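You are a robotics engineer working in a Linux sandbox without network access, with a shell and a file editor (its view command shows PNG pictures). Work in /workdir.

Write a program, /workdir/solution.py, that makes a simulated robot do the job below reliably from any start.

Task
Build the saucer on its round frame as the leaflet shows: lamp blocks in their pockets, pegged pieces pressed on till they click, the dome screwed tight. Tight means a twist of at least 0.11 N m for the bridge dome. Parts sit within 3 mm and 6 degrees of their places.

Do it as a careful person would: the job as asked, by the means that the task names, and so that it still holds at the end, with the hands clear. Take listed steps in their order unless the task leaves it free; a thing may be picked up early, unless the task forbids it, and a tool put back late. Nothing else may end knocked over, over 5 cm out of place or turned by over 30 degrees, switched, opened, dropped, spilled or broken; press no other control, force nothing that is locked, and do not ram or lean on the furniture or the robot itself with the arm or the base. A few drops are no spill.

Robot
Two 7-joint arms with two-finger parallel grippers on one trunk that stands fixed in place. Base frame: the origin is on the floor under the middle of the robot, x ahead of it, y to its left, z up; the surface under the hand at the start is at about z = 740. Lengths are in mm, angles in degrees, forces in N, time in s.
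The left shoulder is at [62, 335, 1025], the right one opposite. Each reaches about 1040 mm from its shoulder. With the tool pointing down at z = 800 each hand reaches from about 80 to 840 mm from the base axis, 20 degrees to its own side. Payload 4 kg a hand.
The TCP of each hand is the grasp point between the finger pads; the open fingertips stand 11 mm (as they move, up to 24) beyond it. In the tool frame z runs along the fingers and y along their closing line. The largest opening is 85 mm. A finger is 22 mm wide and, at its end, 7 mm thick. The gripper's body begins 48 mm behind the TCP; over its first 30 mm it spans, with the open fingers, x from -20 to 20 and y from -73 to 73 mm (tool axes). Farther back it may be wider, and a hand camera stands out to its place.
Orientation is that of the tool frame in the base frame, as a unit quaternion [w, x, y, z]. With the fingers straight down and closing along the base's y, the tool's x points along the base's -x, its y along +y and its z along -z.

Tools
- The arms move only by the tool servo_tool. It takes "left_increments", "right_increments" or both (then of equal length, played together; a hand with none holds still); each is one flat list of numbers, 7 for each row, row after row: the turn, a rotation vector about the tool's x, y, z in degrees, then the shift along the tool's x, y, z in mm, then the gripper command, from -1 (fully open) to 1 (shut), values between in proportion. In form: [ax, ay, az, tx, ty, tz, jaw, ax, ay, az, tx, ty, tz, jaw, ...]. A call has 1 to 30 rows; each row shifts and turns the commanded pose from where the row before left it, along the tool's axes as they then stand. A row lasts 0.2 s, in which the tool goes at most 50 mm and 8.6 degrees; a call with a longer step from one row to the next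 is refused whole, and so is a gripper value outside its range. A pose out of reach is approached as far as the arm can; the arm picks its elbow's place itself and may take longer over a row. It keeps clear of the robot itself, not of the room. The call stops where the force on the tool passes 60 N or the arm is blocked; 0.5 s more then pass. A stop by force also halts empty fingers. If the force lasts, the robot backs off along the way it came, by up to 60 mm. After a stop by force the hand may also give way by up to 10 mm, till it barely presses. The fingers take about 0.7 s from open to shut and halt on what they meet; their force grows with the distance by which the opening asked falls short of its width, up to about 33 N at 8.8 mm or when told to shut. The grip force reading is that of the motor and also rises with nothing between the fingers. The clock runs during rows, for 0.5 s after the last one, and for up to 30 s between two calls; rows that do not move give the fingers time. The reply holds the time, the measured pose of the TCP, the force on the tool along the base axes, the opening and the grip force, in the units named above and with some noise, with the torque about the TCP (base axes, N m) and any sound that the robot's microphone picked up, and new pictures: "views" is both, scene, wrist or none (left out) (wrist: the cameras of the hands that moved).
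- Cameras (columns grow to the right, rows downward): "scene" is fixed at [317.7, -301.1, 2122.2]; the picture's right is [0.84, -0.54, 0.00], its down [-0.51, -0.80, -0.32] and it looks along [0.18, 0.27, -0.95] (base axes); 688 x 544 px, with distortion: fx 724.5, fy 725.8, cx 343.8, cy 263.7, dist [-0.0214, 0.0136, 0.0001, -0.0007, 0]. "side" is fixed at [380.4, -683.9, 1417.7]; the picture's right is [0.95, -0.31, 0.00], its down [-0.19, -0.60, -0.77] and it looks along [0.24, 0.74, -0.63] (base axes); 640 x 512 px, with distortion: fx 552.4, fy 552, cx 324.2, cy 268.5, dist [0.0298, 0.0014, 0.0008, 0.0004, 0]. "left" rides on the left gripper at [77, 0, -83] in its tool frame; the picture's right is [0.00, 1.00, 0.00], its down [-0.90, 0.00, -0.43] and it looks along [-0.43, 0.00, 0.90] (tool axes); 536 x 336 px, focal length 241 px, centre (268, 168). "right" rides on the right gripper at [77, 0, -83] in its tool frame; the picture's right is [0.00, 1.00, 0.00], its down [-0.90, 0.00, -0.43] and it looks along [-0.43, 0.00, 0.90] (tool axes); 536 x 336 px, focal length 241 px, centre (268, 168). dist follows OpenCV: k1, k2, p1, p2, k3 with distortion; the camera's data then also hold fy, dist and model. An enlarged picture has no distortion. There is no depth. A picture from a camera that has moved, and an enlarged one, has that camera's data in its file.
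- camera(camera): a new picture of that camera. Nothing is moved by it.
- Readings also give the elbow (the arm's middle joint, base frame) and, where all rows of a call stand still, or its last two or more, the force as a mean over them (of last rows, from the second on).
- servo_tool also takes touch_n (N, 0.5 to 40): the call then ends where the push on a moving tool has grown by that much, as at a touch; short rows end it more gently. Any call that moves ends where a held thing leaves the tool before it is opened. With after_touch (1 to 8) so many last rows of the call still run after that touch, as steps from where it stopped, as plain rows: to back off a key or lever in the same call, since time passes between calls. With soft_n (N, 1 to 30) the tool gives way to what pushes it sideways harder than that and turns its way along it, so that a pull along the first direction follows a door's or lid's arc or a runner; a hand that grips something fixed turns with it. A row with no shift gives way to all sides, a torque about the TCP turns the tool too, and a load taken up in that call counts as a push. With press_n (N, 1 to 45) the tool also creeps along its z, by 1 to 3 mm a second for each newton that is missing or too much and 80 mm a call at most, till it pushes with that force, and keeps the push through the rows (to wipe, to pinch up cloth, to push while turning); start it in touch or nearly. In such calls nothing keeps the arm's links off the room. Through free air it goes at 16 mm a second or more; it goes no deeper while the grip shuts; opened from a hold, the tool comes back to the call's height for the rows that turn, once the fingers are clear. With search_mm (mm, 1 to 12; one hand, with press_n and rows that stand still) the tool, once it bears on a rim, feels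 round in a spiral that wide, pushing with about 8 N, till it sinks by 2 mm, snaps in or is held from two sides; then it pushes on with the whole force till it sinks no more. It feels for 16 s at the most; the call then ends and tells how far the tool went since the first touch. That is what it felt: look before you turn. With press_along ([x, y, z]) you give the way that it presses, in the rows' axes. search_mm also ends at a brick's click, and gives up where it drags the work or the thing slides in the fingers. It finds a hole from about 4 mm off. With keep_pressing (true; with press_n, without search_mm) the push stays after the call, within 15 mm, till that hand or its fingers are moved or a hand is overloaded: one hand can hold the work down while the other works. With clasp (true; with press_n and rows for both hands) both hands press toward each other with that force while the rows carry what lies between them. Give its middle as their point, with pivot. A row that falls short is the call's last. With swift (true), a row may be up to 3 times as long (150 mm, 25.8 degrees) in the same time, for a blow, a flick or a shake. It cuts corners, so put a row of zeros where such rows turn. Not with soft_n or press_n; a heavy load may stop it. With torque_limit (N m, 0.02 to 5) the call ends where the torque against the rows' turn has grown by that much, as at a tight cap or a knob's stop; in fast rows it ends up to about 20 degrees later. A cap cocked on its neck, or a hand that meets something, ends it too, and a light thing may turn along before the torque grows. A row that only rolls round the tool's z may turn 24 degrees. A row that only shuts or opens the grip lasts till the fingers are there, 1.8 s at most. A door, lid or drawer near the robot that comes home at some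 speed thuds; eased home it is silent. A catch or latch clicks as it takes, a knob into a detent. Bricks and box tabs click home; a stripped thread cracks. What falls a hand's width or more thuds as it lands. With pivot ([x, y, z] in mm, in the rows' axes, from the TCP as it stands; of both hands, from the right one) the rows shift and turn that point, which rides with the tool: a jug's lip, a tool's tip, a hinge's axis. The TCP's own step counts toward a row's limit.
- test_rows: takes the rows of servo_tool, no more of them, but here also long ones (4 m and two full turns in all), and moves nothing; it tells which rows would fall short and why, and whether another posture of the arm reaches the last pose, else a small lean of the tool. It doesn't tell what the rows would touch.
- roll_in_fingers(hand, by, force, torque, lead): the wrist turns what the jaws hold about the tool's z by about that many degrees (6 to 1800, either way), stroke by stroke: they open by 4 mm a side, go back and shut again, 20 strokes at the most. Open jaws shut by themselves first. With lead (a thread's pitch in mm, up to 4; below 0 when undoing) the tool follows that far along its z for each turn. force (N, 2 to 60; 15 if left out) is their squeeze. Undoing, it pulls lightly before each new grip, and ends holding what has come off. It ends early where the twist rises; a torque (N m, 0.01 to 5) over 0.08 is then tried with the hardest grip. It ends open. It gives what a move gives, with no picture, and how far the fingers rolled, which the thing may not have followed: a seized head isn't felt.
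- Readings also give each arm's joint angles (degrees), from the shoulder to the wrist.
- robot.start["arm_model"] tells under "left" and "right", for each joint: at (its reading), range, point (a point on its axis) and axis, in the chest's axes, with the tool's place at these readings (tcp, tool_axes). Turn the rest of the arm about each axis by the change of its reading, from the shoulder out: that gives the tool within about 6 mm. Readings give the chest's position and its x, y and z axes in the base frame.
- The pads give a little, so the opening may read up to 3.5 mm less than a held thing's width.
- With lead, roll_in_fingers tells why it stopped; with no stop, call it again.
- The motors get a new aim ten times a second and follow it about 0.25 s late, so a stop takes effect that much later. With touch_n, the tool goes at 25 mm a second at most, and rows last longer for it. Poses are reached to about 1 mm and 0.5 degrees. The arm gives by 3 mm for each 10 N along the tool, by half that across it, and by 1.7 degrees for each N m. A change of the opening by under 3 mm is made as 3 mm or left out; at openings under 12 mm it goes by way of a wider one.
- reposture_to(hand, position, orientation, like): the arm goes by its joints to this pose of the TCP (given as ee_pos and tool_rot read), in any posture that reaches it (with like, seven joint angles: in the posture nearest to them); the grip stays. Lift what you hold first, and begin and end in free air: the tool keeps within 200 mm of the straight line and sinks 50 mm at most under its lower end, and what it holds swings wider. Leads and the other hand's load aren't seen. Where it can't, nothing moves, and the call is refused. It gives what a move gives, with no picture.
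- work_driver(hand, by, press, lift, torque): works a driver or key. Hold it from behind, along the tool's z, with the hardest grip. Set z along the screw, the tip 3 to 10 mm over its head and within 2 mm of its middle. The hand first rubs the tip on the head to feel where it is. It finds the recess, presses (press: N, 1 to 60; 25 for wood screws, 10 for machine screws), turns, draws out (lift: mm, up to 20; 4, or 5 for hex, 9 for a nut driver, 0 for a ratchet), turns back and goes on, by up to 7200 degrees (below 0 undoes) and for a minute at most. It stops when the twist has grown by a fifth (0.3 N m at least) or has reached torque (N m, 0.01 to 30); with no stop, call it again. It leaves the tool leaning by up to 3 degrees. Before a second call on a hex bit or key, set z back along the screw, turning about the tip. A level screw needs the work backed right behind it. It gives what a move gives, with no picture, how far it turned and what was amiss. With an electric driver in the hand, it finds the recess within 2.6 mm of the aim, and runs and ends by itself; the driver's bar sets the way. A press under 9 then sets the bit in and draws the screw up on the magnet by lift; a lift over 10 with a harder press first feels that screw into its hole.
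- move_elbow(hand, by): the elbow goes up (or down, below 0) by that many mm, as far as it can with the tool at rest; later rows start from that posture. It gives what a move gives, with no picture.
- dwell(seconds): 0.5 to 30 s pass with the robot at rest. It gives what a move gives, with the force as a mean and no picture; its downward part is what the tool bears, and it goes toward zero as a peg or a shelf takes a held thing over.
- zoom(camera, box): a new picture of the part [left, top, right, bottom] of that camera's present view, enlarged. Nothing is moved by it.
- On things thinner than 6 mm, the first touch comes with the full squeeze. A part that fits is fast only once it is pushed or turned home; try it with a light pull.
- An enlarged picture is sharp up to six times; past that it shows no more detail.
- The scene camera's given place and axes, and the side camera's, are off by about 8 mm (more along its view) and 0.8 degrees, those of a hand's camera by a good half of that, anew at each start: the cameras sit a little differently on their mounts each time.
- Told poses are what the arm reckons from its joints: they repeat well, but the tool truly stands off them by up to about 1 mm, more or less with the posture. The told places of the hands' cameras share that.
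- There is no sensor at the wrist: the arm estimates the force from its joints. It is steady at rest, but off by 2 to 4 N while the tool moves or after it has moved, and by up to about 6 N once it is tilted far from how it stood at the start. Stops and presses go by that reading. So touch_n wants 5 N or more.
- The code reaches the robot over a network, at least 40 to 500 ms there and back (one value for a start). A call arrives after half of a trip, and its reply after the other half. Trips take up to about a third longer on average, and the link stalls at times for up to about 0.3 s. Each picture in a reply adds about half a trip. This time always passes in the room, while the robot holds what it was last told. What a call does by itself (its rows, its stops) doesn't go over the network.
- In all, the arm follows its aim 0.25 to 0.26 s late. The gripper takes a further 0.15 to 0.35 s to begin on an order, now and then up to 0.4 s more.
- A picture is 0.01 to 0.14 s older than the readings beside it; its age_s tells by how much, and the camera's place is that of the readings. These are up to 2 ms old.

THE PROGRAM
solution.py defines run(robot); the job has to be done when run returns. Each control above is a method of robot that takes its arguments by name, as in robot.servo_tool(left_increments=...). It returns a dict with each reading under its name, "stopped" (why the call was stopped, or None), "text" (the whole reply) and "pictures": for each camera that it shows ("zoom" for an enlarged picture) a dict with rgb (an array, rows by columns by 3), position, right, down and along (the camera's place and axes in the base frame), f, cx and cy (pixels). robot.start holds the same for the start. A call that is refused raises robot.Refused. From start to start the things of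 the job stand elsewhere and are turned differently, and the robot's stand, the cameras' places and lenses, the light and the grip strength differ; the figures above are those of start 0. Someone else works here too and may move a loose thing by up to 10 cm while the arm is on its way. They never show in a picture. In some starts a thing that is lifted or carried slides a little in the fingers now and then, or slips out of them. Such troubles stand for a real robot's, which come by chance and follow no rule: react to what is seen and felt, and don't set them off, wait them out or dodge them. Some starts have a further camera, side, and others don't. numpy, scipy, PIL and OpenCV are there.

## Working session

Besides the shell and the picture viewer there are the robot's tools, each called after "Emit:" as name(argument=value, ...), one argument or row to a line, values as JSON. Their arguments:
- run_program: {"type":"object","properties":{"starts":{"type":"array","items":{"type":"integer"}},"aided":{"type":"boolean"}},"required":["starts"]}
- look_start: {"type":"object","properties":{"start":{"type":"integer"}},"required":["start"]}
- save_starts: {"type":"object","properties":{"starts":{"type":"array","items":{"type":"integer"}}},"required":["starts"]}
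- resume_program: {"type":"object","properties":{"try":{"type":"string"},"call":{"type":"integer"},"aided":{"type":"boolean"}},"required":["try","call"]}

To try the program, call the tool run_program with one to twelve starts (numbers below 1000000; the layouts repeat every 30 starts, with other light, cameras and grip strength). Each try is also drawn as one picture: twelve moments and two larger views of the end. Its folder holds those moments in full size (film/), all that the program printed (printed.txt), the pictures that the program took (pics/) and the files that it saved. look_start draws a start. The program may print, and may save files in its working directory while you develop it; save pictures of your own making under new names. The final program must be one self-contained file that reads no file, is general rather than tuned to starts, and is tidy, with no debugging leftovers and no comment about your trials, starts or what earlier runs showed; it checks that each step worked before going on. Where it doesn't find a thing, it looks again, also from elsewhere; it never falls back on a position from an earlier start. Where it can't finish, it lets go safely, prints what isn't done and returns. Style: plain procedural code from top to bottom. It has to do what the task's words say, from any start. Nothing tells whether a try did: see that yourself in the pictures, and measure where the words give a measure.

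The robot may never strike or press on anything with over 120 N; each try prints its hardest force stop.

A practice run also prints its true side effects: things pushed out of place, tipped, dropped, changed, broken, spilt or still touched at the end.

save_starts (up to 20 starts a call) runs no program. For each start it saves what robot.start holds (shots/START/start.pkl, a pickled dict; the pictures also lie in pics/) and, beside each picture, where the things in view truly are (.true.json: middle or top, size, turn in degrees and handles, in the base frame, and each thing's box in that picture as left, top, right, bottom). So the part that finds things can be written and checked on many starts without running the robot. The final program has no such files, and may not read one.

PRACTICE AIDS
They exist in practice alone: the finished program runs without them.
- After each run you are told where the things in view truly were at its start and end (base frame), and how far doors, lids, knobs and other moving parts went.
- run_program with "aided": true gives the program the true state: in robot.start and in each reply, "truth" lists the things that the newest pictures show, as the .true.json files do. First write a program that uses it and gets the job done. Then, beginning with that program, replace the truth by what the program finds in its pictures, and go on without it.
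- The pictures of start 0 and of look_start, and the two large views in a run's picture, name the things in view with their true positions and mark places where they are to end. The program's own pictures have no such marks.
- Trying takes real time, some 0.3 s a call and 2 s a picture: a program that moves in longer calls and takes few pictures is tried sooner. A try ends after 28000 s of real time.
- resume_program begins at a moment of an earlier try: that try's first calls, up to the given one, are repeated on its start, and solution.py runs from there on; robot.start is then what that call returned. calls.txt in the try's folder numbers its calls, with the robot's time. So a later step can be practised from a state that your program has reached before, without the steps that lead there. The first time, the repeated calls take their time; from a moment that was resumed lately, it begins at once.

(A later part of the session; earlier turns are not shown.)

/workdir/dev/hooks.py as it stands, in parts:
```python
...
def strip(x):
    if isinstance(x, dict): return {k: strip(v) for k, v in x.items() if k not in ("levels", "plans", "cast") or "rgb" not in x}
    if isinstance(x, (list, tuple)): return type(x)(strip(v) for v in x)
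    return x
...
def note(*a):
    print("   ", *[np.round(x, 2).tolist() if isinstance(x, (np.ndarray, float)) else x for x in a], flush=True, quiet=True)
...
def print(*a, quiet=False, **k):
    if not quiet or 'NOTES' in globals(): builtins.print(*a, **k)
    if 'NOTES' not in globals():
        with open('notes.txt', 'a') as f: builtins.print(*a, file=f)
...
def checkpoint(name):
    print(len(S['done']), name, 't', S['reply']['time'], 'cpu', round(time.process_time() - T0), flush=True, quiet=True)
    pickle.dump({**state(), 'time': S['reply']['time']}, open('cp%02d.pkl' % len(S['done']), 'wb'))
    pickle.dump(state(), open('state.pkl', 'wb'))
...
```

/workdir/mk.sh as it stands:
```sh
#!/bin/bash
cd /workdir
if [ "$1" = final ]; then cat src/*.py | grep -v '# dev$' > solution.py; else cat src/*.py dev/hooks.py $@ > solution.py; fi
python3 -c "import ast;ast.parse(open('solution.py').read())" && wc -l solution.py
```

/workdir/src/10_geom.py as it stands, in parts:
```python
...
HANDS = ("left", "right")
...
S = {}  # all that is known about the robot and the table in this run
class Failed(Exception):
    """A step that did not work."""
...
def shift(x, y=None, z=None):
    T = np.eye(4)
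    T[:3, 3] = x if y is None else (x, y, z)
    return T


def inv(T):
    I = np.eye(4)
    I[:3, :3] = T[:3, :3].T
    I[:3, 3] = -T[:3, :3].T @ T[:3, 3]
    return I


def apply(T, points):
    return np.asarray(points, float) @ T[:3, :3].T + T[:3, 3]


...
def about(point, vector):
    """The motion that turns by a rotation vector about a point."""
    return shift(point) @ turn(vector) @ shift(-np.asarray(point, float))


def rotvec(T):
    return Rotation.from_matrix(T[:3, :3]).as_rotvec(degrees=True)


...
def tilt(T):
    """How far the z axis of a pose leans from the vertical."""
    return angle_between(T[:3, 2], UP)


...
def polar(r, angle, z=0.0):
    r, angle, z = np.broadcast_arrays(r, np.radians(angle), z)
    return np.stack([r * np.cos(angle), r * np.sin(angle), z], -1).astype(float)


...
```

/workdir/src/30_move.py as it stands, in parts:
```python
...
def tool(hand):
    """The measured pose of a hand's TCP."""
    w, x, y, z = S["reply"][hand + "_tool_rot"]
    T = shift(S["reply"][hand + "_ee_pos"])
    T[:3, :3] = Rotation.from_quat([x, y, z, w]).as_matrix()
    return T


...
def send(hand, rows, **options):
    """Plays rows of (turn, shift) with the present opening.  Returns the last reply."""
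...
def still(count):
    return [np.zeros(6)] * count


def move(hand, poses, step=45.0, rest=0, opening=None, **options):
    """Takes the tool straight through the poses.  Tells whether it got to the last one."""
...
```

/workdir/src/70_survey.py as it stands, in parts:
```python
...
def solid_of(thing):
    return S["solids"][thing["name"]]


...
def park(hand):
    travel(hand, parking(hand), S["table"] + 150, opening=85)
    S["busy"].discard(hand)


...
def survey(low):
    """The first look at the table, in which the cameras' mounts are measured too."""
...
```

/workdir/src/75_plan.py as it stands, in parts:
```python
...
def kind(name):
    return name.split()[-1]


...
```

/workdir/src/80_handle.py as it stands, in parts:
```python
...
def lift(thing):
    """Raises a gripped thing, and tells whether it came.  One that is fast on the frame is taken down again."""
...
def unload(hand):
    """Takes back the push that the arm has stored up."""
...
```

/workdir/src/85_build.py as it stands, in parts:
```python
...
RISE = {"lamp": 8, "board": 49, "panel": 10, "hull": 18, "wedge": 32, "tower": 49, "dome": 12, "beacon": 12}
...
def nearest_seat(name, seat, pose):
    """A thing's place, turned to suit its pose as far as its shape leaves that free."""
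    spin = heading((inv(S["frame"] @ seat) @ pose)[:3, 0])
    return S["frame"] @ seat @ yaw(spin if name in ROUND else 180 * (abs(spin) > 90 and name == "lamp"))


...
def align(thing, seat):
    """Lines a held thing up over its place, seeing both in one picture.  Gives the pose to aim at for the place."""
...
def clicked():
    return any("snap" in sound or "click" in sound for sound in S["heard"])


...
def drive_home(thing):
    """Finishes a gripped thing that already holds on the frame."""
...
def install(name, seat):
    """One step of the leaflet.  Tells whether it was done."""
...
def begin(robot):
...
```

```bash
cd /workdir && cat > dev/pr2.py <<'E'
import sys,glob,re
for f in sorted(glob.glob(f'/workdir/runs/{sys.argv[1]}*/notes.txt')):
    name=None; cur=[]
    def nums(l): return re.findall(r'\[[-0-9., ]+\]',l)
    for l in open(f):
        m=re.match(r'\d+ (.*) t \d',l)
        if m: name=m.group(1)
        l=l.strip()
        if l.startswith('align'): cur=[]
        if l.startswith('stop8'): cur.append(('' if 'True' in l else 'BUMP')+nums(l)[0])
        if l.startswith('corrected'): cur.append(nums(l)[0])
        if l.startswith('touch'): cur.append('T'+nums(l)[0]+('snap' if 'snap' in l else ''))
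        if l.startswith('direct ') and 'last' not in l: cur.append(l.split()[1]+':'+str(eval(nums(l)[0])[2])+('*' if 'snap' in l else ''))
        if l.startswith('press'): cur.append('S'+''.join(nums(l)[:1])+('*' if 'snap' in l else ''))
        if l.startswith('end') and name not in ('lamp','tower','dome'): print(f.split('/')[-2][9:],name[:8],' '.join(cur).replace(', ',','),'E'+nums(l)[0].replace(', ',','))
E
python3 dev/pr2.py 022
```

```text
0 board T[0.15,0.12,4.91] 10:2.81 16:0.11* E[0.85,0.32,-2.29]
0 yellow p [-0.36,-0.27,8.08] [-0.36,-0.27,8.08] T[0.54,0.13,6.28] 10:5.58 16:5.48 22:5.08 28:1.98 S[-0.1,0.0,0.0] E[2.34,0.23,-1.42]
0 yellow p [0.12,-0.44,8.48] [0.12,-0.44,8.48] T[0.02,-0.34,6.78] 10:5.98 16:5.78 22:5.38 28:3.98 S[0.0,-0.5,-5.1]* E[0.82,-0.54,-1.32]
0 blue pan [0.58,0.52,8.02] [-0.42,-0.38,8.22] T[0.28,0.42,6.12] 10:2.12 16:1.92 22:0.52 28:-1.88* E[0.18,-0.38,-2.48]
0 red pane [0.23,-0.36,8.39] [0.13,-0.56,8.39] T[-0.07,-0.46,6.19] 10:5.09 16:4.99 22:4.89 28:2.59 S[0.2,-0.5,-3.8]* E[1.03,-1.26,-2.61]
0 black pa [0.11,0.48,8.19] [0.11,0.48,8.19] T[0.01,0.18,6.09] 10:3.79 16:1.49 22:0.89 28:-1.91* E[1.11,0.58,-1.71]
0 orange p [1.05,-0.25,8.14] [-0.45,0.35,8.34] T[0.25,-0.05,6.34] 10:3.84 16:0.44* E[0.85,-0.05,-0.06]
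0 green pa [0.07,0.07,7.75] [0.07,0.07,7.75] T[0.17,-0.43,5.55] 10:5.05 16:4.65 22:4.55 28:3.75 S[0.1,-0.1,-1.2] E[0.37,-1.13,2.75]
0 green pa [-0.03,-0.2,8.17] [0.07,-0.2,8.27] T[0.47,-0.4,6.07] 10:3.37 16:0.27* E[0.57,-1.0,-1.33]
0 teal hul [0.49,-0.04,8.06] [0.59,-0.04,8.16] T[0.29,0.16,6.26] 10:4.36 16:4.16 22:3.66 28:3.16 E[0.29,0.16,-0.94]
0 white hu [0.09,0.12,8.46] [0.09,0.12,8.46] T[-0.21,0.32,4.86] 10:4.06 16:3.96 22:3.96 28:3.76 S[0.3,0.1,-2.6]* E[0.19,0.92,-0.64]
0 purple h [-0.22,0.12,7.39] [-0.12,0.12,7.59] T[0.58,-0.48,4.59] 10:3.79 16:3.79 22:3.69 28:3.19 S[-0.3,0.2,-4.3]* E[0.98,-0.48,-3.01]
0 wedge [0.09,0.22,8.13] [0.09,0.22,8.13] T[0.69,-0.18,6.23] 10:5.53 16:5.13 22:2.53 28:0.83 S[0.0,0.1,-0.4] E[2.09,0.12,0.23]
0 wedge [-0.14,-0.27,8.39] [-0.14,-0.17,8.69] T[0.16,-0.07,5.99] 10:5.49 16:5.19 22:4.59 28:4.19 S[-0.1,0.0,-1.0]* E[0.56,-0.17,-0.51]
0 beacon [0.29,0.37,7.4] [0.29,0.37,7.5] T[0.29,0.37,5.9] 10:3.0 16:-1.6* E[0.89,0.57,-2.5]
13 board T[1.14,-0.27,5.52] 10:4.22 16:4.12 22:-2.08* E[2.44,-0.17,-5.58]
13 yellow p [-0.05,-0.0,8.15] [-0.05,-0.0,8.25] T[0.55,0.1,6.25] 10:5.25 16:5.15 22:5.05 28:-0.95* E[1.35,-0.1,-1.85]
13 blue pan [0.15,-0.0,8.28] [0.15,-0.0,8.28] T[0.25,0.6,6.58] 10:5.58 16:5.48 22:5.18 28:0.88 S[0.0,0.0,-0.1] E[0.45,1.4,-2.02]
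13 blue pan [-0.33,0.39,7.89] [-0.53,0.09,7.89] T[0.07,0.39,5.89] 10:5.39 16:5.29 22:4.99 28:3.39 S[1.0,-0.1,-3.7]* E[0.87,0.79,-3.41]
13 red pane [-0.11,-0.06,8.3] [-0.11,-0.06,8.4] T[0.39,-0.76,6.3] 10:5.8 16:5.6 22:5.4 28:-0.7 S[0.5,0.4,0.0] E[2.89,-1.66,-0.4]
13 red pane [0.39,0.13,8.06] [0.39,0.13,8.06] T[0.39,-0.17,6.26] 10:5.66 16:5.56 22:5.26 28:4.66 S[0.5,-0.6,-5.1]* E[1.09,-0.77,-0.24]
13 black pa BUMP[-0.05,-0.02,7.66] T[0.45,0.38,6.06] 10:5.36 16:5.06 22:4.96 28:4.26 S[-0.1,0.6,-4.4]* E[0.55,0.98,-0.04]
13 orange p [0.95,-0.3,8.64] [-0.45,0.0,8.54] T[0.55,-0.4,5.84] 10:2.74 16:2.54 22:0.54* E[2.05,-0.6,-0.86]
13 green pa [0.06,-0.09,8.5] [0.16,-0.09,8.6] T[0.26,-0.69,6.1] 10:3.0 16:0.4* E[0.36,-1.19,-0.1]
13 teal hul BUMP[-0.1,0.16,13.33] T[-0.1,0.66,12.53] S[0.8,-0.7,-13.3]* E[1.4,0.36,-1.87]
13 white hu [0.0,0.11,7.79] [0.0,0.11,7.79] T[0.3,0.21,5.29] 10:4.39 16:4.29 22:4.19 28:-1.71* E[0.3,0.41,-1.71]
14 board T[-0.22,-0.09,4.69] 10:0.19* E[0.88,0.11,-2.01]
14 yellow p [0.06,0.46,8.01] [0.06,0.46,8.11] T[0.66,0.16,5.91] 10:5.21 16:5.11 22:5.01 28:-2.19 S[0.0,-0.1,0.1] E[0.96,0.26,-1.99]
14 yellow p [-0.06,0.13,8.12] [-0.06,0.13,8.12] T[0.64,0.13,6.52] 10:5.92 16:5.62 22:5.32 28:-0.98 S[0.0,0.0,0.0] E[-0.06,0.73,-2.18]
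14 yellow p [0.27,-0.02,7.92] [0.27,-0.02,7.92] T[0.67,-0.12,6.22] 10:5.32 16:5.22 22:4.92 28:3.52 S[0.0,0.0,-0.1] E[0.47,0.78,-0.68]
14 yellow p [0.17,0.57,8.49] [-0.13,-0.23,8.39] T[0.27,-0.13,6.69] 10:5.79 16:5.59 22:5.49 28:3.99 S[0.2,-0.4,-5.7]* E[0.67,-0.23,-1.91]
14 blue pan [0.17,-0.01,8.04] [0.17,-0.01,8.04] T[-0.13,-0.51,6.34] 10:3.84 16:0.54* E[0.07,-0.41,-0.46]
14 red pane [0.08,0.05,7.96] [0.08,0.05,7.96] T[0.38,-0.25,6.36] 10:5.56 16:5.16 22:5.16 28:4.66 S[0.2,-0.6,-5.4]* E[0.78,-1.15,-1.14]
14 black pa [-0.05,-0.5,7.89] [0.35,0.0,7.69] T[0.65,0.8,6.49] 10:4.69 16:4.59 22:4.49 28:-3.41 S[-0.1,0.0,0.1] E[0.85,0.8,-2.51]
14 black pa [0.04,0.73,7.75] [-0.76,-0.07,7.85] T[-0.06,0.83,5.35] 10:4.45 16:0.25* E[0.94,1.53,-2.05]
14 orange p [0.1,0.09,7.92] [0.1,0.09,7.92] T[0.5,-0.41,5.72] 10:5.42 16:5.12 22:5.02 28:4.62 E[0.8,-0.21,-0.68]
14 green pa [-0.44,-0.26,8.31] [-0.64,-0.16,8.01] T[0.16,-0.26,5.91] 10:5.41 16:5.21 22:5.11 28:4.71 S[0.5,0.2,-5.1]* E[0.46,0.04,-0.49]
14 teal hul [0.42,0.31,7.78] [-0.28,-0.39,7.98] T[-0.28,0.41,4.88] 10:3.58 16:-1.02* E[0.22,0.51,-1.62]
14 white hu [0.21,-0.73,8.44] [-0.39,0.17,8.44] T[-0.49,0.37,5.54] 10:4.44 16:4.34 22:4.24 28:-2.06* E[0.21,0.87,-1.96]
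14 purple h [0.82,-0.89,8.31] [-0.28,0.81,8.11] T[-0.28,0.21,5.21] 10:2.21 16:-0.49* E[0.32,0.11,-0.49]
14 wedge [0.24,-0.08,8.03] [0.34,-0.08,8.03] T[0.04,0.52,5.23] 10:4.43 16:3.73 22:0.63 28:0.13 S[-0.2,0.0,0.1] E[1.44,0.42,0.33]
14 wedge [-0.19,0.34,7.64] [-0.09,0.34,7.84] T[0.01,0.14,5.34] 10:4.64 16:4.24 22:3.94 28:3.64 E[0.51,0.14,-0.66]
14 beacon [0.33,0.09,7.92] [0.33,-0.01,7.92] T[0.33,0.29,6.52] 10:-0.18* E[0.63,0.29,-0.98]
16 board T[0.09,0.7,4.6] 10:1.5 16:-0.0* E[0.59,0.7,-1.1]
16 yellow p [0.07,-0.1,8.38] [0.07,-0.1,8.38] T[0.67,-0.3,6.38] 10:5.58 16:5.48 22:5.28 28:-0.82 S[0.1,0.0,0.0] E[1.07,0.7,-0.62]
16 yellow p [0.17,-0.22,7.84] [0.17,-0.32,7.84] T[0.17,-0.22,7.34] 10:5.54 16:5.34 22:4.44 28:-2.26* E[0.67,0.08,-2.06]
16 blue pan [0.38,0.65,7.84] [-0.32,-0.45,7.84] T[-0.12,-0.55,6.04] 10:5.34 16:5.14 22:4.44 28:-1.86 S[0.0,-0.1,0.0] E[-0.92,-0.95,-1.46]
16 blue pan [-0.25,-0.17,7.14] [-0.15,-0.17,7.24] T[0.55,0.53,2.74] 10:1.94 16:1.84 22:1.84 28:0.84 S[-1.5,2.1,-0.4] E[-0.95,3.23,0.84]
16 blue pan [0.29,0.11,7.93] [0.29,0.11,8.03] T[0.29,0.11,5.83] 10:0.43* E[0.29,-0.29,-1.77]
16 red pane [-0.38,0.07,8.35] [0.52,-0.23,8.35] T[0.82,-0.43,6.25] 10:5.65 16:5.45 22:5.35 28:3.65 S[0.1,0.7,-4.4]* E[1.12,0.27,-3.05]
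16 black pa [0.02,0.16,8.14] [0.02,0.06,8.04] T[-0.08,0.16,6.14] 10:4.14 16:0.64* E[0.32,0.56,0.64]
16 orange p [-0.42,-0.05,8.42] [0.58,-0.25,8.92] T[1.28,-0.35,7.02] 10:6.72 16:6.42 22:6.02 28:-1.38 S[0.2,-0.1,-0.1] E[2.28,-1.15,-1.18]
16 orange p [-0.08,0.25,8.04] [-0.08,0.25,8.04] T[0.12,0.25,6.64] 10:5.44 16:5.34 22:0.44* E[0.82,0.15,-0.56]
16 green pa [0.31,-0.08,8.41] [0.21,-0.18,8.41] T[0.51,-0.28,5.91] 10:5.11 16:5.01 22:4.81 28:-1.99 S[0.0,0.0,-0.1] E[0.81,-1.18,-1.59]
16 green pa [0.02,0.27,8.04] [0.02,0.27,7.94] T[0.62,0.07,6.54] 10:4.24 16:0.14* E[0.32,-0.13,0.14]
16 teal hul [0.23,-0.27,7.99] [0.23,-0.17,8.19] T[-0.17,0.23,5.39] 10:2.79 16:-0.61* E[0.43,0.63,-0.81]
16 white hu [0.04,0.58,7.79] [0.04,0.58,7.89] T[-0.26,0.58,4.99] 10:4.29 16:-0.41* E[-0.06,0.98,-1.11]
16 purple h [-0.04,0.27,8.17] [0.56,-1.23,8.27] T[0.66,-0.63,5.57] 10:4.67 16:4.67 22:4.47 28:3.87 S[0.0,-0.2,-0.7] E[1.26,-0.03,2.87]
16 purple h [-0.36,-0.27,7.18] [-0.36,-0.27,7.38] T[0.24,-0.17,4.68] 10:4.18 16:4.08 22:3.98 28:3.88 S[0.1,0.0,0.2] E[0.54,-0.07,4.48]
16 purple h [-0.61,0.41,8.44] [0.49,0.01,8.34] T[0.19,-0.19,4.64] 10:3.84 16:3.74 22:-1.06* E[0.49,0.41,-0.96]
16 wedge [-0.35,0.05,7.57] [-0.35,0.05,7.57] T[0.15,0.25,6.67] 10:5.27 16:4.77 22:3.97 28:3.57 S[0.0,0.0,-0.1] E[0.85,0.05,0.57]
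16 wedge [-0.79,0.66,6.73] [0.21,0.46,6.73] T[0.71,0.76,5.33] 10:4.93 16:4.43 22:4.23 28:3.93 S[0.0,0.1,-4.9]* E[-0.19,0.46,-0.77]
16 beacon [-0.15,0.53,8.45] [-0.05,0.53,8.45] T[0.05,0.43,8.45] S[-0.4,0.0,-9.2]* E[-0.75,0.43,-1.55]
17 board T[0.71,-0.12,36.25] S[-0.7,0.2,-36.5]* E[0.01,-0.02,-0.75]
17 yellow p [-0.34,-0.49,7.78] [0.66,0.31,8.08] T[0.76,0.11,5.88] 10:5.08 16:4.98 22:4.78 28:4.58 E[0.66,0.01,-0.12]
17 blue pan [0.42,-0.59,8.54] [-0.28,0.11,8.44] T[0.12,-0.19,6.14] 10:5.14 16:0.74* E[-0.08,-0.39,0.84]
17 red pane [0.11,0.25,8.61] [0.01,0.15,8.51] T[-0.09,-0.55,5.71] 10:5.21 16:4.81 22:4.71 28:4.61 E[0.11,-0.65,0.01]
17 black pa [0.1,-0.36,8.32] [0.1,-0.36,8.32] T[-0.3,-0.36,6.22] 10:5.52 16:5.22 22:5.12 28:5.02 S[0.0,0.0,-0.1] E[-0.3,-0.76,5.52]
17 black pa [0.27,-0.14,8.08] [0.27,-0.04,8.08] T[-0.23,-0.24,6.48] 10:5.98 16:5.78 22:5.68 28:5.48 S[0.0,-0.1,-0.4] E[0.17,-0.34,5.48]
17 black pa [0.13,0.37,8.4] [-0.57,-0.13,8.6] T[-0.27,-0.53,6.0] 10:5.6 16:5.5 22:5.3 28:5.2 S[0.0,0.0,0.0] E[-0.97,-0.73,6.2]
17 black pa [-0.66,0.19,7.69] [-0.46,-0.01,7.59] T[-0.36,-0.11,6.99] 10:5.59 16:5.29 22:5.19 28:4.99 S[0.1,-0.2,-0.3] E[0.24,-0.21,5.29]
17 black pa [-0.84,-0.23,8.4] [0.86,-0.63,8.9] T[0.06,0.27,7.5] 10:5.2 16:4.7 22:0.1* E[0.26,0.07,0.3]
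17 orange p [0.4,0.09,8.24] [0.4,-0.01,8.24] T[0.6,-0.01,6.34] 10:5.44 16:0.84* E[0.6,-0.21,0.54]
17 green pa [-0.17,-0.45,7.75] [-0.17,-0.35,7.85] T[-0.07,0.15,5.75] 10:4.25 16:0.35* E[0.23,-0.45,0.45]
17 teal hul BUMP[0.29,-0.35,14.2] T[0.39,-0.15,14.2] S[0.3,0.2,-14.3]* E[0.19,0.15,-0.4]
17 white hu [0.1,0.15,8.23] [0.1,0.15,8.23] T[0.2,0.05,5.53] 10:4.43 16:4.33 22:-0.37* E[0.1,0.45,-0.27]
17 purple h BUMP[-0.18,0.29,13.64] T[-0.28,-0.11,6.94] 10:3.34 16:-0.36* E[0.42,0.09,-0.16]
17 wedge [0.71,-0.15,7.79] [-0.59,0.15,8.09] T[-0.09,0.25,6.29] 10:4.99 16:4.89 22:4.59 28:-0.01* E[0.31,0.45,0.19]
17 beacon [0.19,-0.5,8.11] [0.09,-0.2,8.01] T[0.19,-0.5,5.11] 10:3.71 16:-0.69* E[0.19,0.2,-1.79]
2 board T[-0.05,0.02,4.65] 10:2.35 16:-0.15* E[-0.05,0.22,-0.05]
2 yellow p [-0.6,-0.26,8.16] [0.7,0.14,8.46] T[0.9,-0.06,6.36] 10:5.56 16:5.46 22:5.36 28:5.26 S[-0.1,0.0,-4.7]* E[0.7,-0.16,0.26]
2 blue pan [0.5,0.53,7.95] [-0.7,-0.47,8.05] T[-0.1,-0.07,6.35] 10:5.15 16:4.75 22:4.65 28:-0.35* E[0.4,-0.27,-0.25]
2 red pane [-0.48,-0.06,8.3] [0.32,-0.26,7.8] T[0.52,-0.36,6.8] 10:5.4 16:5.3 22:5.2 28:5.1 S[-0.1,-0.2,-4.7]* E[0.22,-0.56,0.2]
2 black pa [0.3,-0.59,8.32] [-0.5,-0.19,8.52] T[-0.4,-0.19,6.32] 10:5.32 16:5.02 22:4.92 28:-0.38* E[0.0,-0.09,-0.08]
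2 orange p [-0.02,0.09,7.96] [-0.02,0.09,7.96] T[0.78,-0.11,6.16] 10:5.36 16:4.96 22:4.86 28:4.96 S[0.2,-0.1,-4.8]* E[0.68,-0.31,0.56]
2 green pa [-0.98,-0.05,8.55] [0.12,-0.25,7.75] T[0.42,-0.85,5.65] 10:5.15 16:5.15 22:5.05 28:4.95 S[0.0,-0.1,-0.3] E[0.62,-1.05,4.95]
2 green pa [-0.02,0.1,7.7] [-0.02,0.1,7.8] T[0.48,-0.6,5.9] 10:5.1 16:4.9 22:4.8 28:4.7 S[0.0,-0.1,-0.5] E[0.58,-1.0,4.7]
2 green pa [-0.32,-0.15,7.96] [0.98,0.45,8.16] T[0.18,-0.65,6.06] 10:5.46 16:5.36 22:5.26 28:5.16 S[0.0,0.2,-4.6]* E[0.08,-0.25,0.56]
2 teal hul BUMP[0.25,0.19,12.44] T[0.15,-0.41,6.54] 10:5.14 16:4.04 22:3.64 28:3.54 S[-0.4,0.1,-2.7]* E[-0.15,-0.01,-0.86]
2 white hu [0.23,0.03,8.2] [0.33,0.13,8.4] T[0.33,1.03,5.5] 10:4.9 16:4.8 22:4.7 28:4.6 S[0.2,0.0,-4.6]* E[0.43,0.53,-0.3]
2 purple h [-0.05,0.29,8.31] [-0.15,0.19,8.21] T[-0.25,-0.21,5.41] 10:4.01 16:-0.59* E[0.05,-0.01,-0.39]
2 wedge [0.38,-0.03,7.2] [0.48,-0.33,7.0] T[0.48,-0.03,7.0] 10:5.8 16:5.0 22:4.7 28:3.4 S[0.0,-0.1,0.1] E[1.08,-0.43,0.3]
2 wedge [-0.01,0.64,7.73] [-0.21,-0.06,7.73] T[-0.31,0.14,6.63] 10:6.13 16:5.33 22:4.73 28:4.53 E[-0.41,-0.06,0.33]
2 beacon [0.12,0.43,8.42] [0.22,0.43,8.52] T[-0.08,0.63,6.12] 10:3.72 16:-0.58* E[0.62,0.73,-1.48]
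4 board T[-0.32,-0.25,4.92] 10:-0.08* E[0.38,-0.35,-2.28]
4 yellow p [-0.18,-0.32,8.05] [-0.18,-0.32,8.05] T[0.32,-0.12,5.15] 10:5.05 16:4.85 22:4.75 28:-0.45* E[1.12,-0.42,-0.35]
4 blue pan [0.22,0.35,8.06] [0.12,0.35,8.16] T[-0.58,-0.35,5.96] 10:3.86 16:0.46* E[-0.38,-0.65,0.46]
4 red pane [-1.03,-0.43,8.31] [0.07,-0.13,8.21] T[0.37,-0.63,5.81] 10:5.31 16:5.21 22:5.11 28:4.41 S[0.2,-0.6,-5.4]* E[0.57,-0.83,-0.69]
4 black pa [0.07,0.53,8.58] [-0.23,0.13,8.58] T[0.57,0.93,6.28] 10:4.08 16:0.48* E[0.67,1.03,0.18]
4 orange p [0.48,0.15,8.51] [-0.52,-0.35,8.31] T[0.68,-0.05,6.11] 10:5.41 16:5.11 22:5.01 28:4.31 S[0.3,0.1,-5.1]* E[0.88,-0.15,-0.49]
4 green pa [-0.9,0.12,8.16] [-0.1,-0.28,8.26] T[0.3,-0.58,6.66] 10:5.66 16:5.26 22:5.16 28:4.76 S[0.5,-0.2,-4.9]* E[0.7,-0.98,-0.34]
4 teal hul [-0.13,0.03,7.57] [-0.13,0.03,7.67] T[-0.13,0.13,5.37] 10:4.07 16:-0.83* E[0.37,0.03,-0.83]
4 white hu [-0.29,-0.45,7.29] [-0.19,-0.45,7.59] T[0.21,0.25,5.09] 10:4.59 16:4.49 22:4.39 28:4.09 S[0.3,0.2,-4.6]* E[0.71,-0.05,-0.61]
4 purple h [0.11,0.39,8.06] [0.21,0.39,8.26] T[-0.09,0.09,5.46] 10:4.06 16:3.76 22:3.66 28:-1.84* E[0.31,0.19,-1.64]
4 wedge [-0.55,-0.04,7.14] [-0.55,-0.04,7.04] T[-0.25,0.06,5.44] 10:3.24 16:0.04* E[0.45,-0.14,-0.06]
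4 beacon [0.1,0.04,8.46] [0.1,0.04,8.56] T[0.2,0.04,6.46] 10:3.36 16:-0.34* E[0.8,0.44,-1.34]
5 board T[-0.23,0.3,5.07] 10:0.27* E[0.27,0.2,-2.23]
5 yellow p [-0.37,0.24,8.12] [-0.37,0.24,8.12] T[0.33,0.44,5.92] 10:5.22 16:5.02 22:4.82 28:-1.78* E[0.83,0.14,-1.68]
5 blue pan [0.81,-0.12,8.23] [-0.39,-0.02,8.13] T[0.11,-0.12,5.63] 10:3.03 16:-0.07* E[-0.09,-0.42,-0.37]
5 red pane [0.63,-0.46,8.19] [-0.47,-0.46,8.19] T[0.23,-0.96,5.59] 10:3.59 16:0.29* E[0.03,-0.66,-0.31]
5 black pa [0.25,0.11,8.07] [0.25,0.11,8.07] T[-0.05,0.11,6.17] 10:3.57 16:0.47* E[0.35,0.21,0.47]
5 orange p [0.07,-0.68,8.61] [0.47,0.32,8.81] T[1.07,-0.08,6.51] 10:5.41 16:5.31 22:5.21 28:4.11 S[0.0,0.2,-3.3]* E[1.27,-0.08,-0.89]
5 green pa [0.05,-0.22,8.12] [0.05,-0.32,8.22] T[0.05,-0.62,6.32] 10:3.02 16:0.12* E[0.55,-0.92,-1.38]
5 teal hul [0.45,0.87,7.42] [-0.55,-0.23,7.62] T[-0.15,-0.23,5.12] 10:2.32 16:-0.78* E[0.55,-0.03,-0.78]
5 white hu [0.27,0.28,8.1] [0.27,0.28,8.3] T[0.17,0.28,5.0] 10:4.2 16:4.1 22:4.0 28:3.9 S[0.1,0.0,-4.6]* E[0.37,0.28,-0.7]
5 purple h [0.36,0.47,7.23] [0.46,0.47,7.43] T[0.16,-0.23,4.93] 10:2.93 16:-0.47* E[0.16,-0.13,-0.47]
5 wedge [-0.14,-0.17,8.48] [-0.24,-0.17,8.48] T[-0.34,-0.07,7.98] S[-0.8,-1.0,-7.8]* E[-0.14,-0.27,0.08]
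5 beacon [0.36,0.25,8.4] [0.06,0.05,8.4] T[0.26,-0.05,5.1] 10:3.4 16:-0.9* E[0.76,0.25,-2.1]
```

```bash
cd /workdir && cat > dev/only.py <<'E'

all_steps=steps
def steps():
    a=all_steps(); first=[x for n in FIRST for x in a if x[0]==n]
    return first+[x for x in a if x[0] not in FIRST]
def run(robot):
    begin(robot); survey(False)
    for name, seat in steps():
        if name not in FIRST: break
        checkpoint(name)
        if not install(name, seat): break
    for hand in HANDS: park(hand)
    builtins.print("done", [name for name, _ in S["done"]])
E
cat > dev/x_wiggle.py <<'E'
FIRST=['yellow panel','blue panel','red panel','black panel','orange panel','green panel','teal hull','white hull','purple hull','wedge']
RNG=np.random.default_rng(1)
def wiggle(hand, centre, r, a, n, newtons, phase=0):
    T=tool(hand)
    P=[T]+[shift(polar(r,phase+360*i/n))@about(centre,[0,0,a*np.sin(2*np.pi*(2 if r else 1)*i/n+np.radians(phase))])@T for i in range(n+1)]+[T]
    rows=[np.r_[rotvec(D),D[:3,3]] for D in (inv(p)@q for p,q in zip(P,P[1:]))]
    send(hand, rows+still(2), press_n=newtons, press_along=(-T[2,:3]).tolist(), keep_pressing=True)
COUNT=[0]
def insert(thing, seat):
    name, hand = thing["name"], thing["hand"]
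    for trial in range(12):
        goal = align(thing, seat)
        T=nearest_seat(name,seat,tool(hand)@thing['held'])@inv(thing['held'])
        centre=apply(S['frame']@seat,solid_of(thing)['centre'])
        def off(): 
            D=tool(hand)@inv(T); return np.r_[apply(D,centre)-centre,rotvec(D)[2]].round(2).tolist()
        S["heard"].clear()
        along=(-tool(hand)[2, :3]).tolist()
        last=trial==11
        move(hand, [shift(0, 0, -1.5) @ goal], step=2, rest=2, touch_n=6)
        send(hand, still(8), press_n=7, press_along=along, keep_pressing=True)
        z0=off()[2]; line=[off()]; method='-'
        deep=3.0 if kind(name)=='hull' else 3.7
        if z0>deep and not clicked():
            method=['circle','both','yaw','search2','search3'][COUNT[0]%5]; COUNT[0]+=1; t=S['reply']['time']
            if method.startswith('search'):
                send(hand, still(5), press_n=8, search_mm=int(method[-1]), press_along=along); line+=[off(),round(S['reply']['time']-t)]
            else:
                for k,r in enumerate((1,1.4,1.8,2.2)):
                    wiggle(hand,centre,0 if method=='yaw' else r,0 if method=='circle' else r,8,7,45*k)
                    line.append(off()[2])
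                    if off()[2]<deep or clicked(): break
        ok=off()[2]<deep or clicked()
        note('trial',name,hand,round(180-tilt(T)),method,ok,line,S['heard'])
        if clicked() or (ok and trial>=6):
            send(hand, still(8), press_n=22, press_along=along); note('home',off(),S['heard']); unload(hand)
            if clicked():
                S['fast']=True; return
        send(hand, still(1)); unload(hand)
        thing["pose"] = tool(hand) @ thing["held"]
        if not lift(thing):
            return drive_home(thing)
        move(hand, [shift(0, 0, RISE[kind(name)]) @ goal], step=8, rest=3)
    raise Failed("it would not go home")
E
./mk.sh dev/only.py dev/x_wiggle.py
```

```text
2288 solution.py
```

Emit:
run_program(
  starts=[2,17,24],
)

```text
start 2: the program ran to its end; ended at 1636 s after 872 calls; force stops 0; side effects: none; picture: runs/023_start2/film.png
truly, at the start (base frame, mm): window lamp block middle [397.0, 69.0, 756.0], turned -179.0 degrees; window lamp block middle [369.0, -33.0, 746.0], turned -88.0 degrees; window lamp block middle [361.0, -159.0, 752.0], turned 18.0 degrees; window lamp block middle [367.0, -216.0, 744.0], turned -76.0 degrees; window lamp block middle [382.0, -105.0, 756.0], turned 43.0 degrees; window lamp block middle [360.0, 111.0, 752.0], turned -137.0 degrees; bridge tower middle [445.0, -381.0, 764.0], turned 99.0 degrees; red hatch deck panel middle [538.0, 274.0, 757.0], turned -126.0 degrees; yellow hatch deck panel middle [435.0, 413.0, 757.0], turned 178.0 degrees; blue hatch deck panel middle [703.0, 459.0, 756.0], turned -97.0 degrees; green hatch deck panel middle [553.0, 431.0, 757.0], turned 104.0 degrees; orange hatch deck panel middle [631.0, 270.0, 757.0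], turned 8.0 degrees; black hatch deck panel middle [440.0, 270.0, 757.0], turned -53.0 degrees; purple band hull piece middle [669.0, -169.0, 764.0], turned -103.0 degrees; white band hull piece middle [439.0, -155.0, 764.0], turned 87.0 degrees; teal band hull piece middle [537.0, -155.0, 764.0], turned -22.0 degrees
truly, at the end (base frame, mm): window lamp block middle [398.0, 69.0, 756.0], turned -179.0 degrees; window lamp block middle [369.0, -33.0, 746.0], turned -88.0 degrees; window lamp block middle [361.0, -159.0, 752.0], turned 18.0 degrees; window lamp block middle [367.0, -216.0, 744.0], turned -76.0 degrees; window lamp block middle [383.0, -105.0, 756.0], turned 43.0 degrees; window lamp block middle [360.0, 111.0, 752.0], turned -137.0 degrees; bridge tower middle [446.0, -386.0, 763.0], turned 100.0 degrees; red hatch deck panel middle [647.0, 121.0, 765.0], turned -90.0 degrees; yellow hatch deck panel middle [565.0, 148.0, 765.0], turned -90.0 degrees; blue hatch deck panel middle [497.0, 109.0, 766.0], turned -90.0 degrees; green hatch deck panel middle [496.0, 12.0, 765.0], turned -90.0 degrees; orange hatch deck panel middle [564.0, -28.0, 765.0], turned -90.0 degrees; black hatch deck panel middle [645.0, -2.0, 766.0], turned -90.0 degrees; purple band hull piece middle [591.0, 99.0, 772.0], turned -90.0 degrees; white band hull piece middle [532.0, 60.0, 773.0], turned -91.0 degrees; teal band hull piece middle [590.0, 21.0, 773.0], turned -91.0 degrees
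white hull: it has slid too far in the fingers
done ['yellow panel', 'blue panel', 'red panel', 'black panel', 'orange panel', 'green panel', 'teal hull', 'white hull', 'purple hull', 'wedge']

start 17: the program ran to its end; ended at 1403 s after 602 calls; force stops 0; side effects: none; picture: runs/023_start17/film.png
truly, at the start (base frame, mm): window lamp block middle [279.0, 82.0, 756.0], turned 90.0 degrees; window lamp block middle [314.0, -102.0, 756.0], turned 89.0 degrees; window lamp block middle [330.0, -147.0, 756.0], turned -88.0 degrees; window lamp block middle [294.0, 45.0, 756.0], turned -55.0 degrees; window lamp block middle [285.0, -209.0, 756.0], turned 45.0 degrees; window lamp block middle [271.0, -271.0, 752.0], turned -158.0 degrees; bridge tower middle [495.0, -390.0, 768.0], turned -90.0 degrees; red hatch deck panel middle [438.0, 174.0, 757.0], turned -126.0 degrees; yellow hatch deck panel middle [328.0, 320.0, 757.0], turned -8.0 degrees; blue hatch deck panel middle [626.0, 301.0, 754.0], turned 0.0 degrees; green hatch deck panel middle [436.0, 318.0, 757.0], turned 64.0 degrees; orange hatch deck panel middle [571.0, 158.0, 757.0], turned 157.0 degrees; black hatch deck panel middle [340.0, 170.0, 757.0], turned -53.0 degrees; purple band hull piece middle [591.0, -282.0, 764.0], turned 156.0 degrees; white band hull piece middle [340.0, -255.0, 764.0], turned 87.0 degrees; teal band hull piece middle [471.0, -270.0, 764.0], turned -32.0 degrees
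truly, at the end (base frame, mm): window lamp block middle [279.0, 82.0, 756.0], turned 90.0 degrees; window lamp block middle [314.0, -102.0, 756.0], turned 89.0 degrees; window lamp block middle [330.0, -147.0, 756.0], turned -88.0 degrees; window lamp block middle [294.0, 45.0, 756.0], turned -55.0 degrees; window lamp block middle [286.0, -209.0, 756.0], turned 44.0 degrees; window lamp block middle [271.0, -271.0, 752.0], turned -158.0 degrees; bridge tower middle [495.0, -390.0, 768.0], turned -90.0 degrees; red hatch deck panel middle [543.0, 21.0, 765.0], turned -90.0 degrees; yellow hatch deck panel middle [461.0, 48.0, 766.0], turned -90.0 degrees; blue hatch deck panel middle [393.0, 8.0, 765.0], turned -90.0 degrees; green hatch deck panel middle [393.0, -89.0, 766.0], turned -90.0 degrees; orange hatch deck panel middle [461.0, -129.0, 765.0], turned -90.0 degrees; black hatch deck panel middle [543.0, -102.0, 766.0], turned -90.0 degrees; purple band hull piece middle [487.0, -2.0, 772.0], turned -90.0 degrees; white band hull piece middle [428.0, -40.0, 772.0], turned -90.0 degrees; teal band hull piece middle [487.0, -79.0, 772.0], turned -90.0 degrees
done ['yellow panel', 'blue panel', 'red panel', 'black panel', 'orange panel', 'green panel', 'teal hull', 'white hull', 'purple hull', 'wedge']

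start 24: the program ran to its end; ended at 1531 s after 838 calls; force stops 0; side effects: none; picture: runs/023_start24/film.png
truly, at the start (base frame, mm): window lamp block middle [356.0, 115.0, 756.0], turned 0.0 degrees; window lamp block middle [356.0, 73.0, 756.0], turned 0.0 degrees; window lamp block middle [333.0, 27.0, 756.0], turned -137.0 degrees; window lamp block middle [356.0, -11.0, 756.0], turned 0.0 degrees; window lamp block middle [317.0, -86.0, 744.0], turned -103.0 degrees; window lamp block middle [300.0, -364.0, 746.0], turned -50.0 degrees; bridge tower middle [545.0, -340.0, 768.0], turned -90.0 degrees; red hatch deck panel middle [488.0, 224.0, 757.0], turned -126.0 degrees; yellow hatch deck panel middle [385.0, 363.0, 757.0], turned 178.0 degrees; blue hatch deck panel middle [656.0, 423.0, 753.0], turned -33.0 degrees; green hatch deck panel middle [498.0, 424.0, 757.0], turned -49.0 degrees; orange hatch deck panel middle [688.0, 271.0, 753.0], turned -93.0 degrees; black hatch deck panel middle [352.0, 232.0, 757.0], turned -63.0 degrees; purple band hull piece middle [677.0, -377.0, 761.0], turned 106.0 degrees; white band hull piece middle [357.0, -181.0, 764.0], turned 23.0 degrees; teal band hull piece middle [487.0, -205.0, 764.0], turned -22.0 degrees
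truly, at the end (base frame, mm): window lamp block middle [356.0, 115.0, 756.0], turned 0.0 degrees; window lamp block middle [356.0, 73.0, 756.0], turned 0.0 degrees; window lamp block middle [334.0, 27.0, 756.0], turned -137.0 degrees; window lamp block middle [356.0, -11.0, 756.0], turned 0.0 degrees; window lamp block middle [317.0, -86.0, 744.0], turned -103.0 degrees; window lamp block middle [300.0, -364.0, 746.0], turned -50.0 degrees; bridge tower middle [545.0, -340.0, 768.0], turned -90.0 degrees; red hatch deck panel middle [594.0, 72.0, 765.0], turned -90.0 degrees; yellow hatch deck panel middle [512.0, 98.0, 765.0], turned -90.0 degrees; blue hatch deck panel middle [444.0, 59.0, 766.0], turned -90.0 degrees; green hatch deck panel middle [444.0, -38.0, 766.0], turned -90.0 degrees; orange hatch deck panel middle [512.0, -78.0, 765.0], turned -90.0 degrees; black hatch deck panel middle [594.0, -52.0, 766.0], turned -90.0 degrees; purple band hull piece middle [538.0, 49.0, 772.0], turned -90.0 degrees; white band hull piece middle [479.0, 10.0, 772.0], turned -90.0 degrees; teal band hull piece middle [538.0, -28.0, 772.0], turned -90.0 degrees
green panel: it has slid too far in the fingers
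green panel: it has slid too far in the fingers
purple hull: the fingers missed it
done ['yellow panel', 'blue panel', 'red panel', 'black panel', 'orange panel', 'green panel', 'teal hull', 'white hull', 'purple hull', 'wedge']
```

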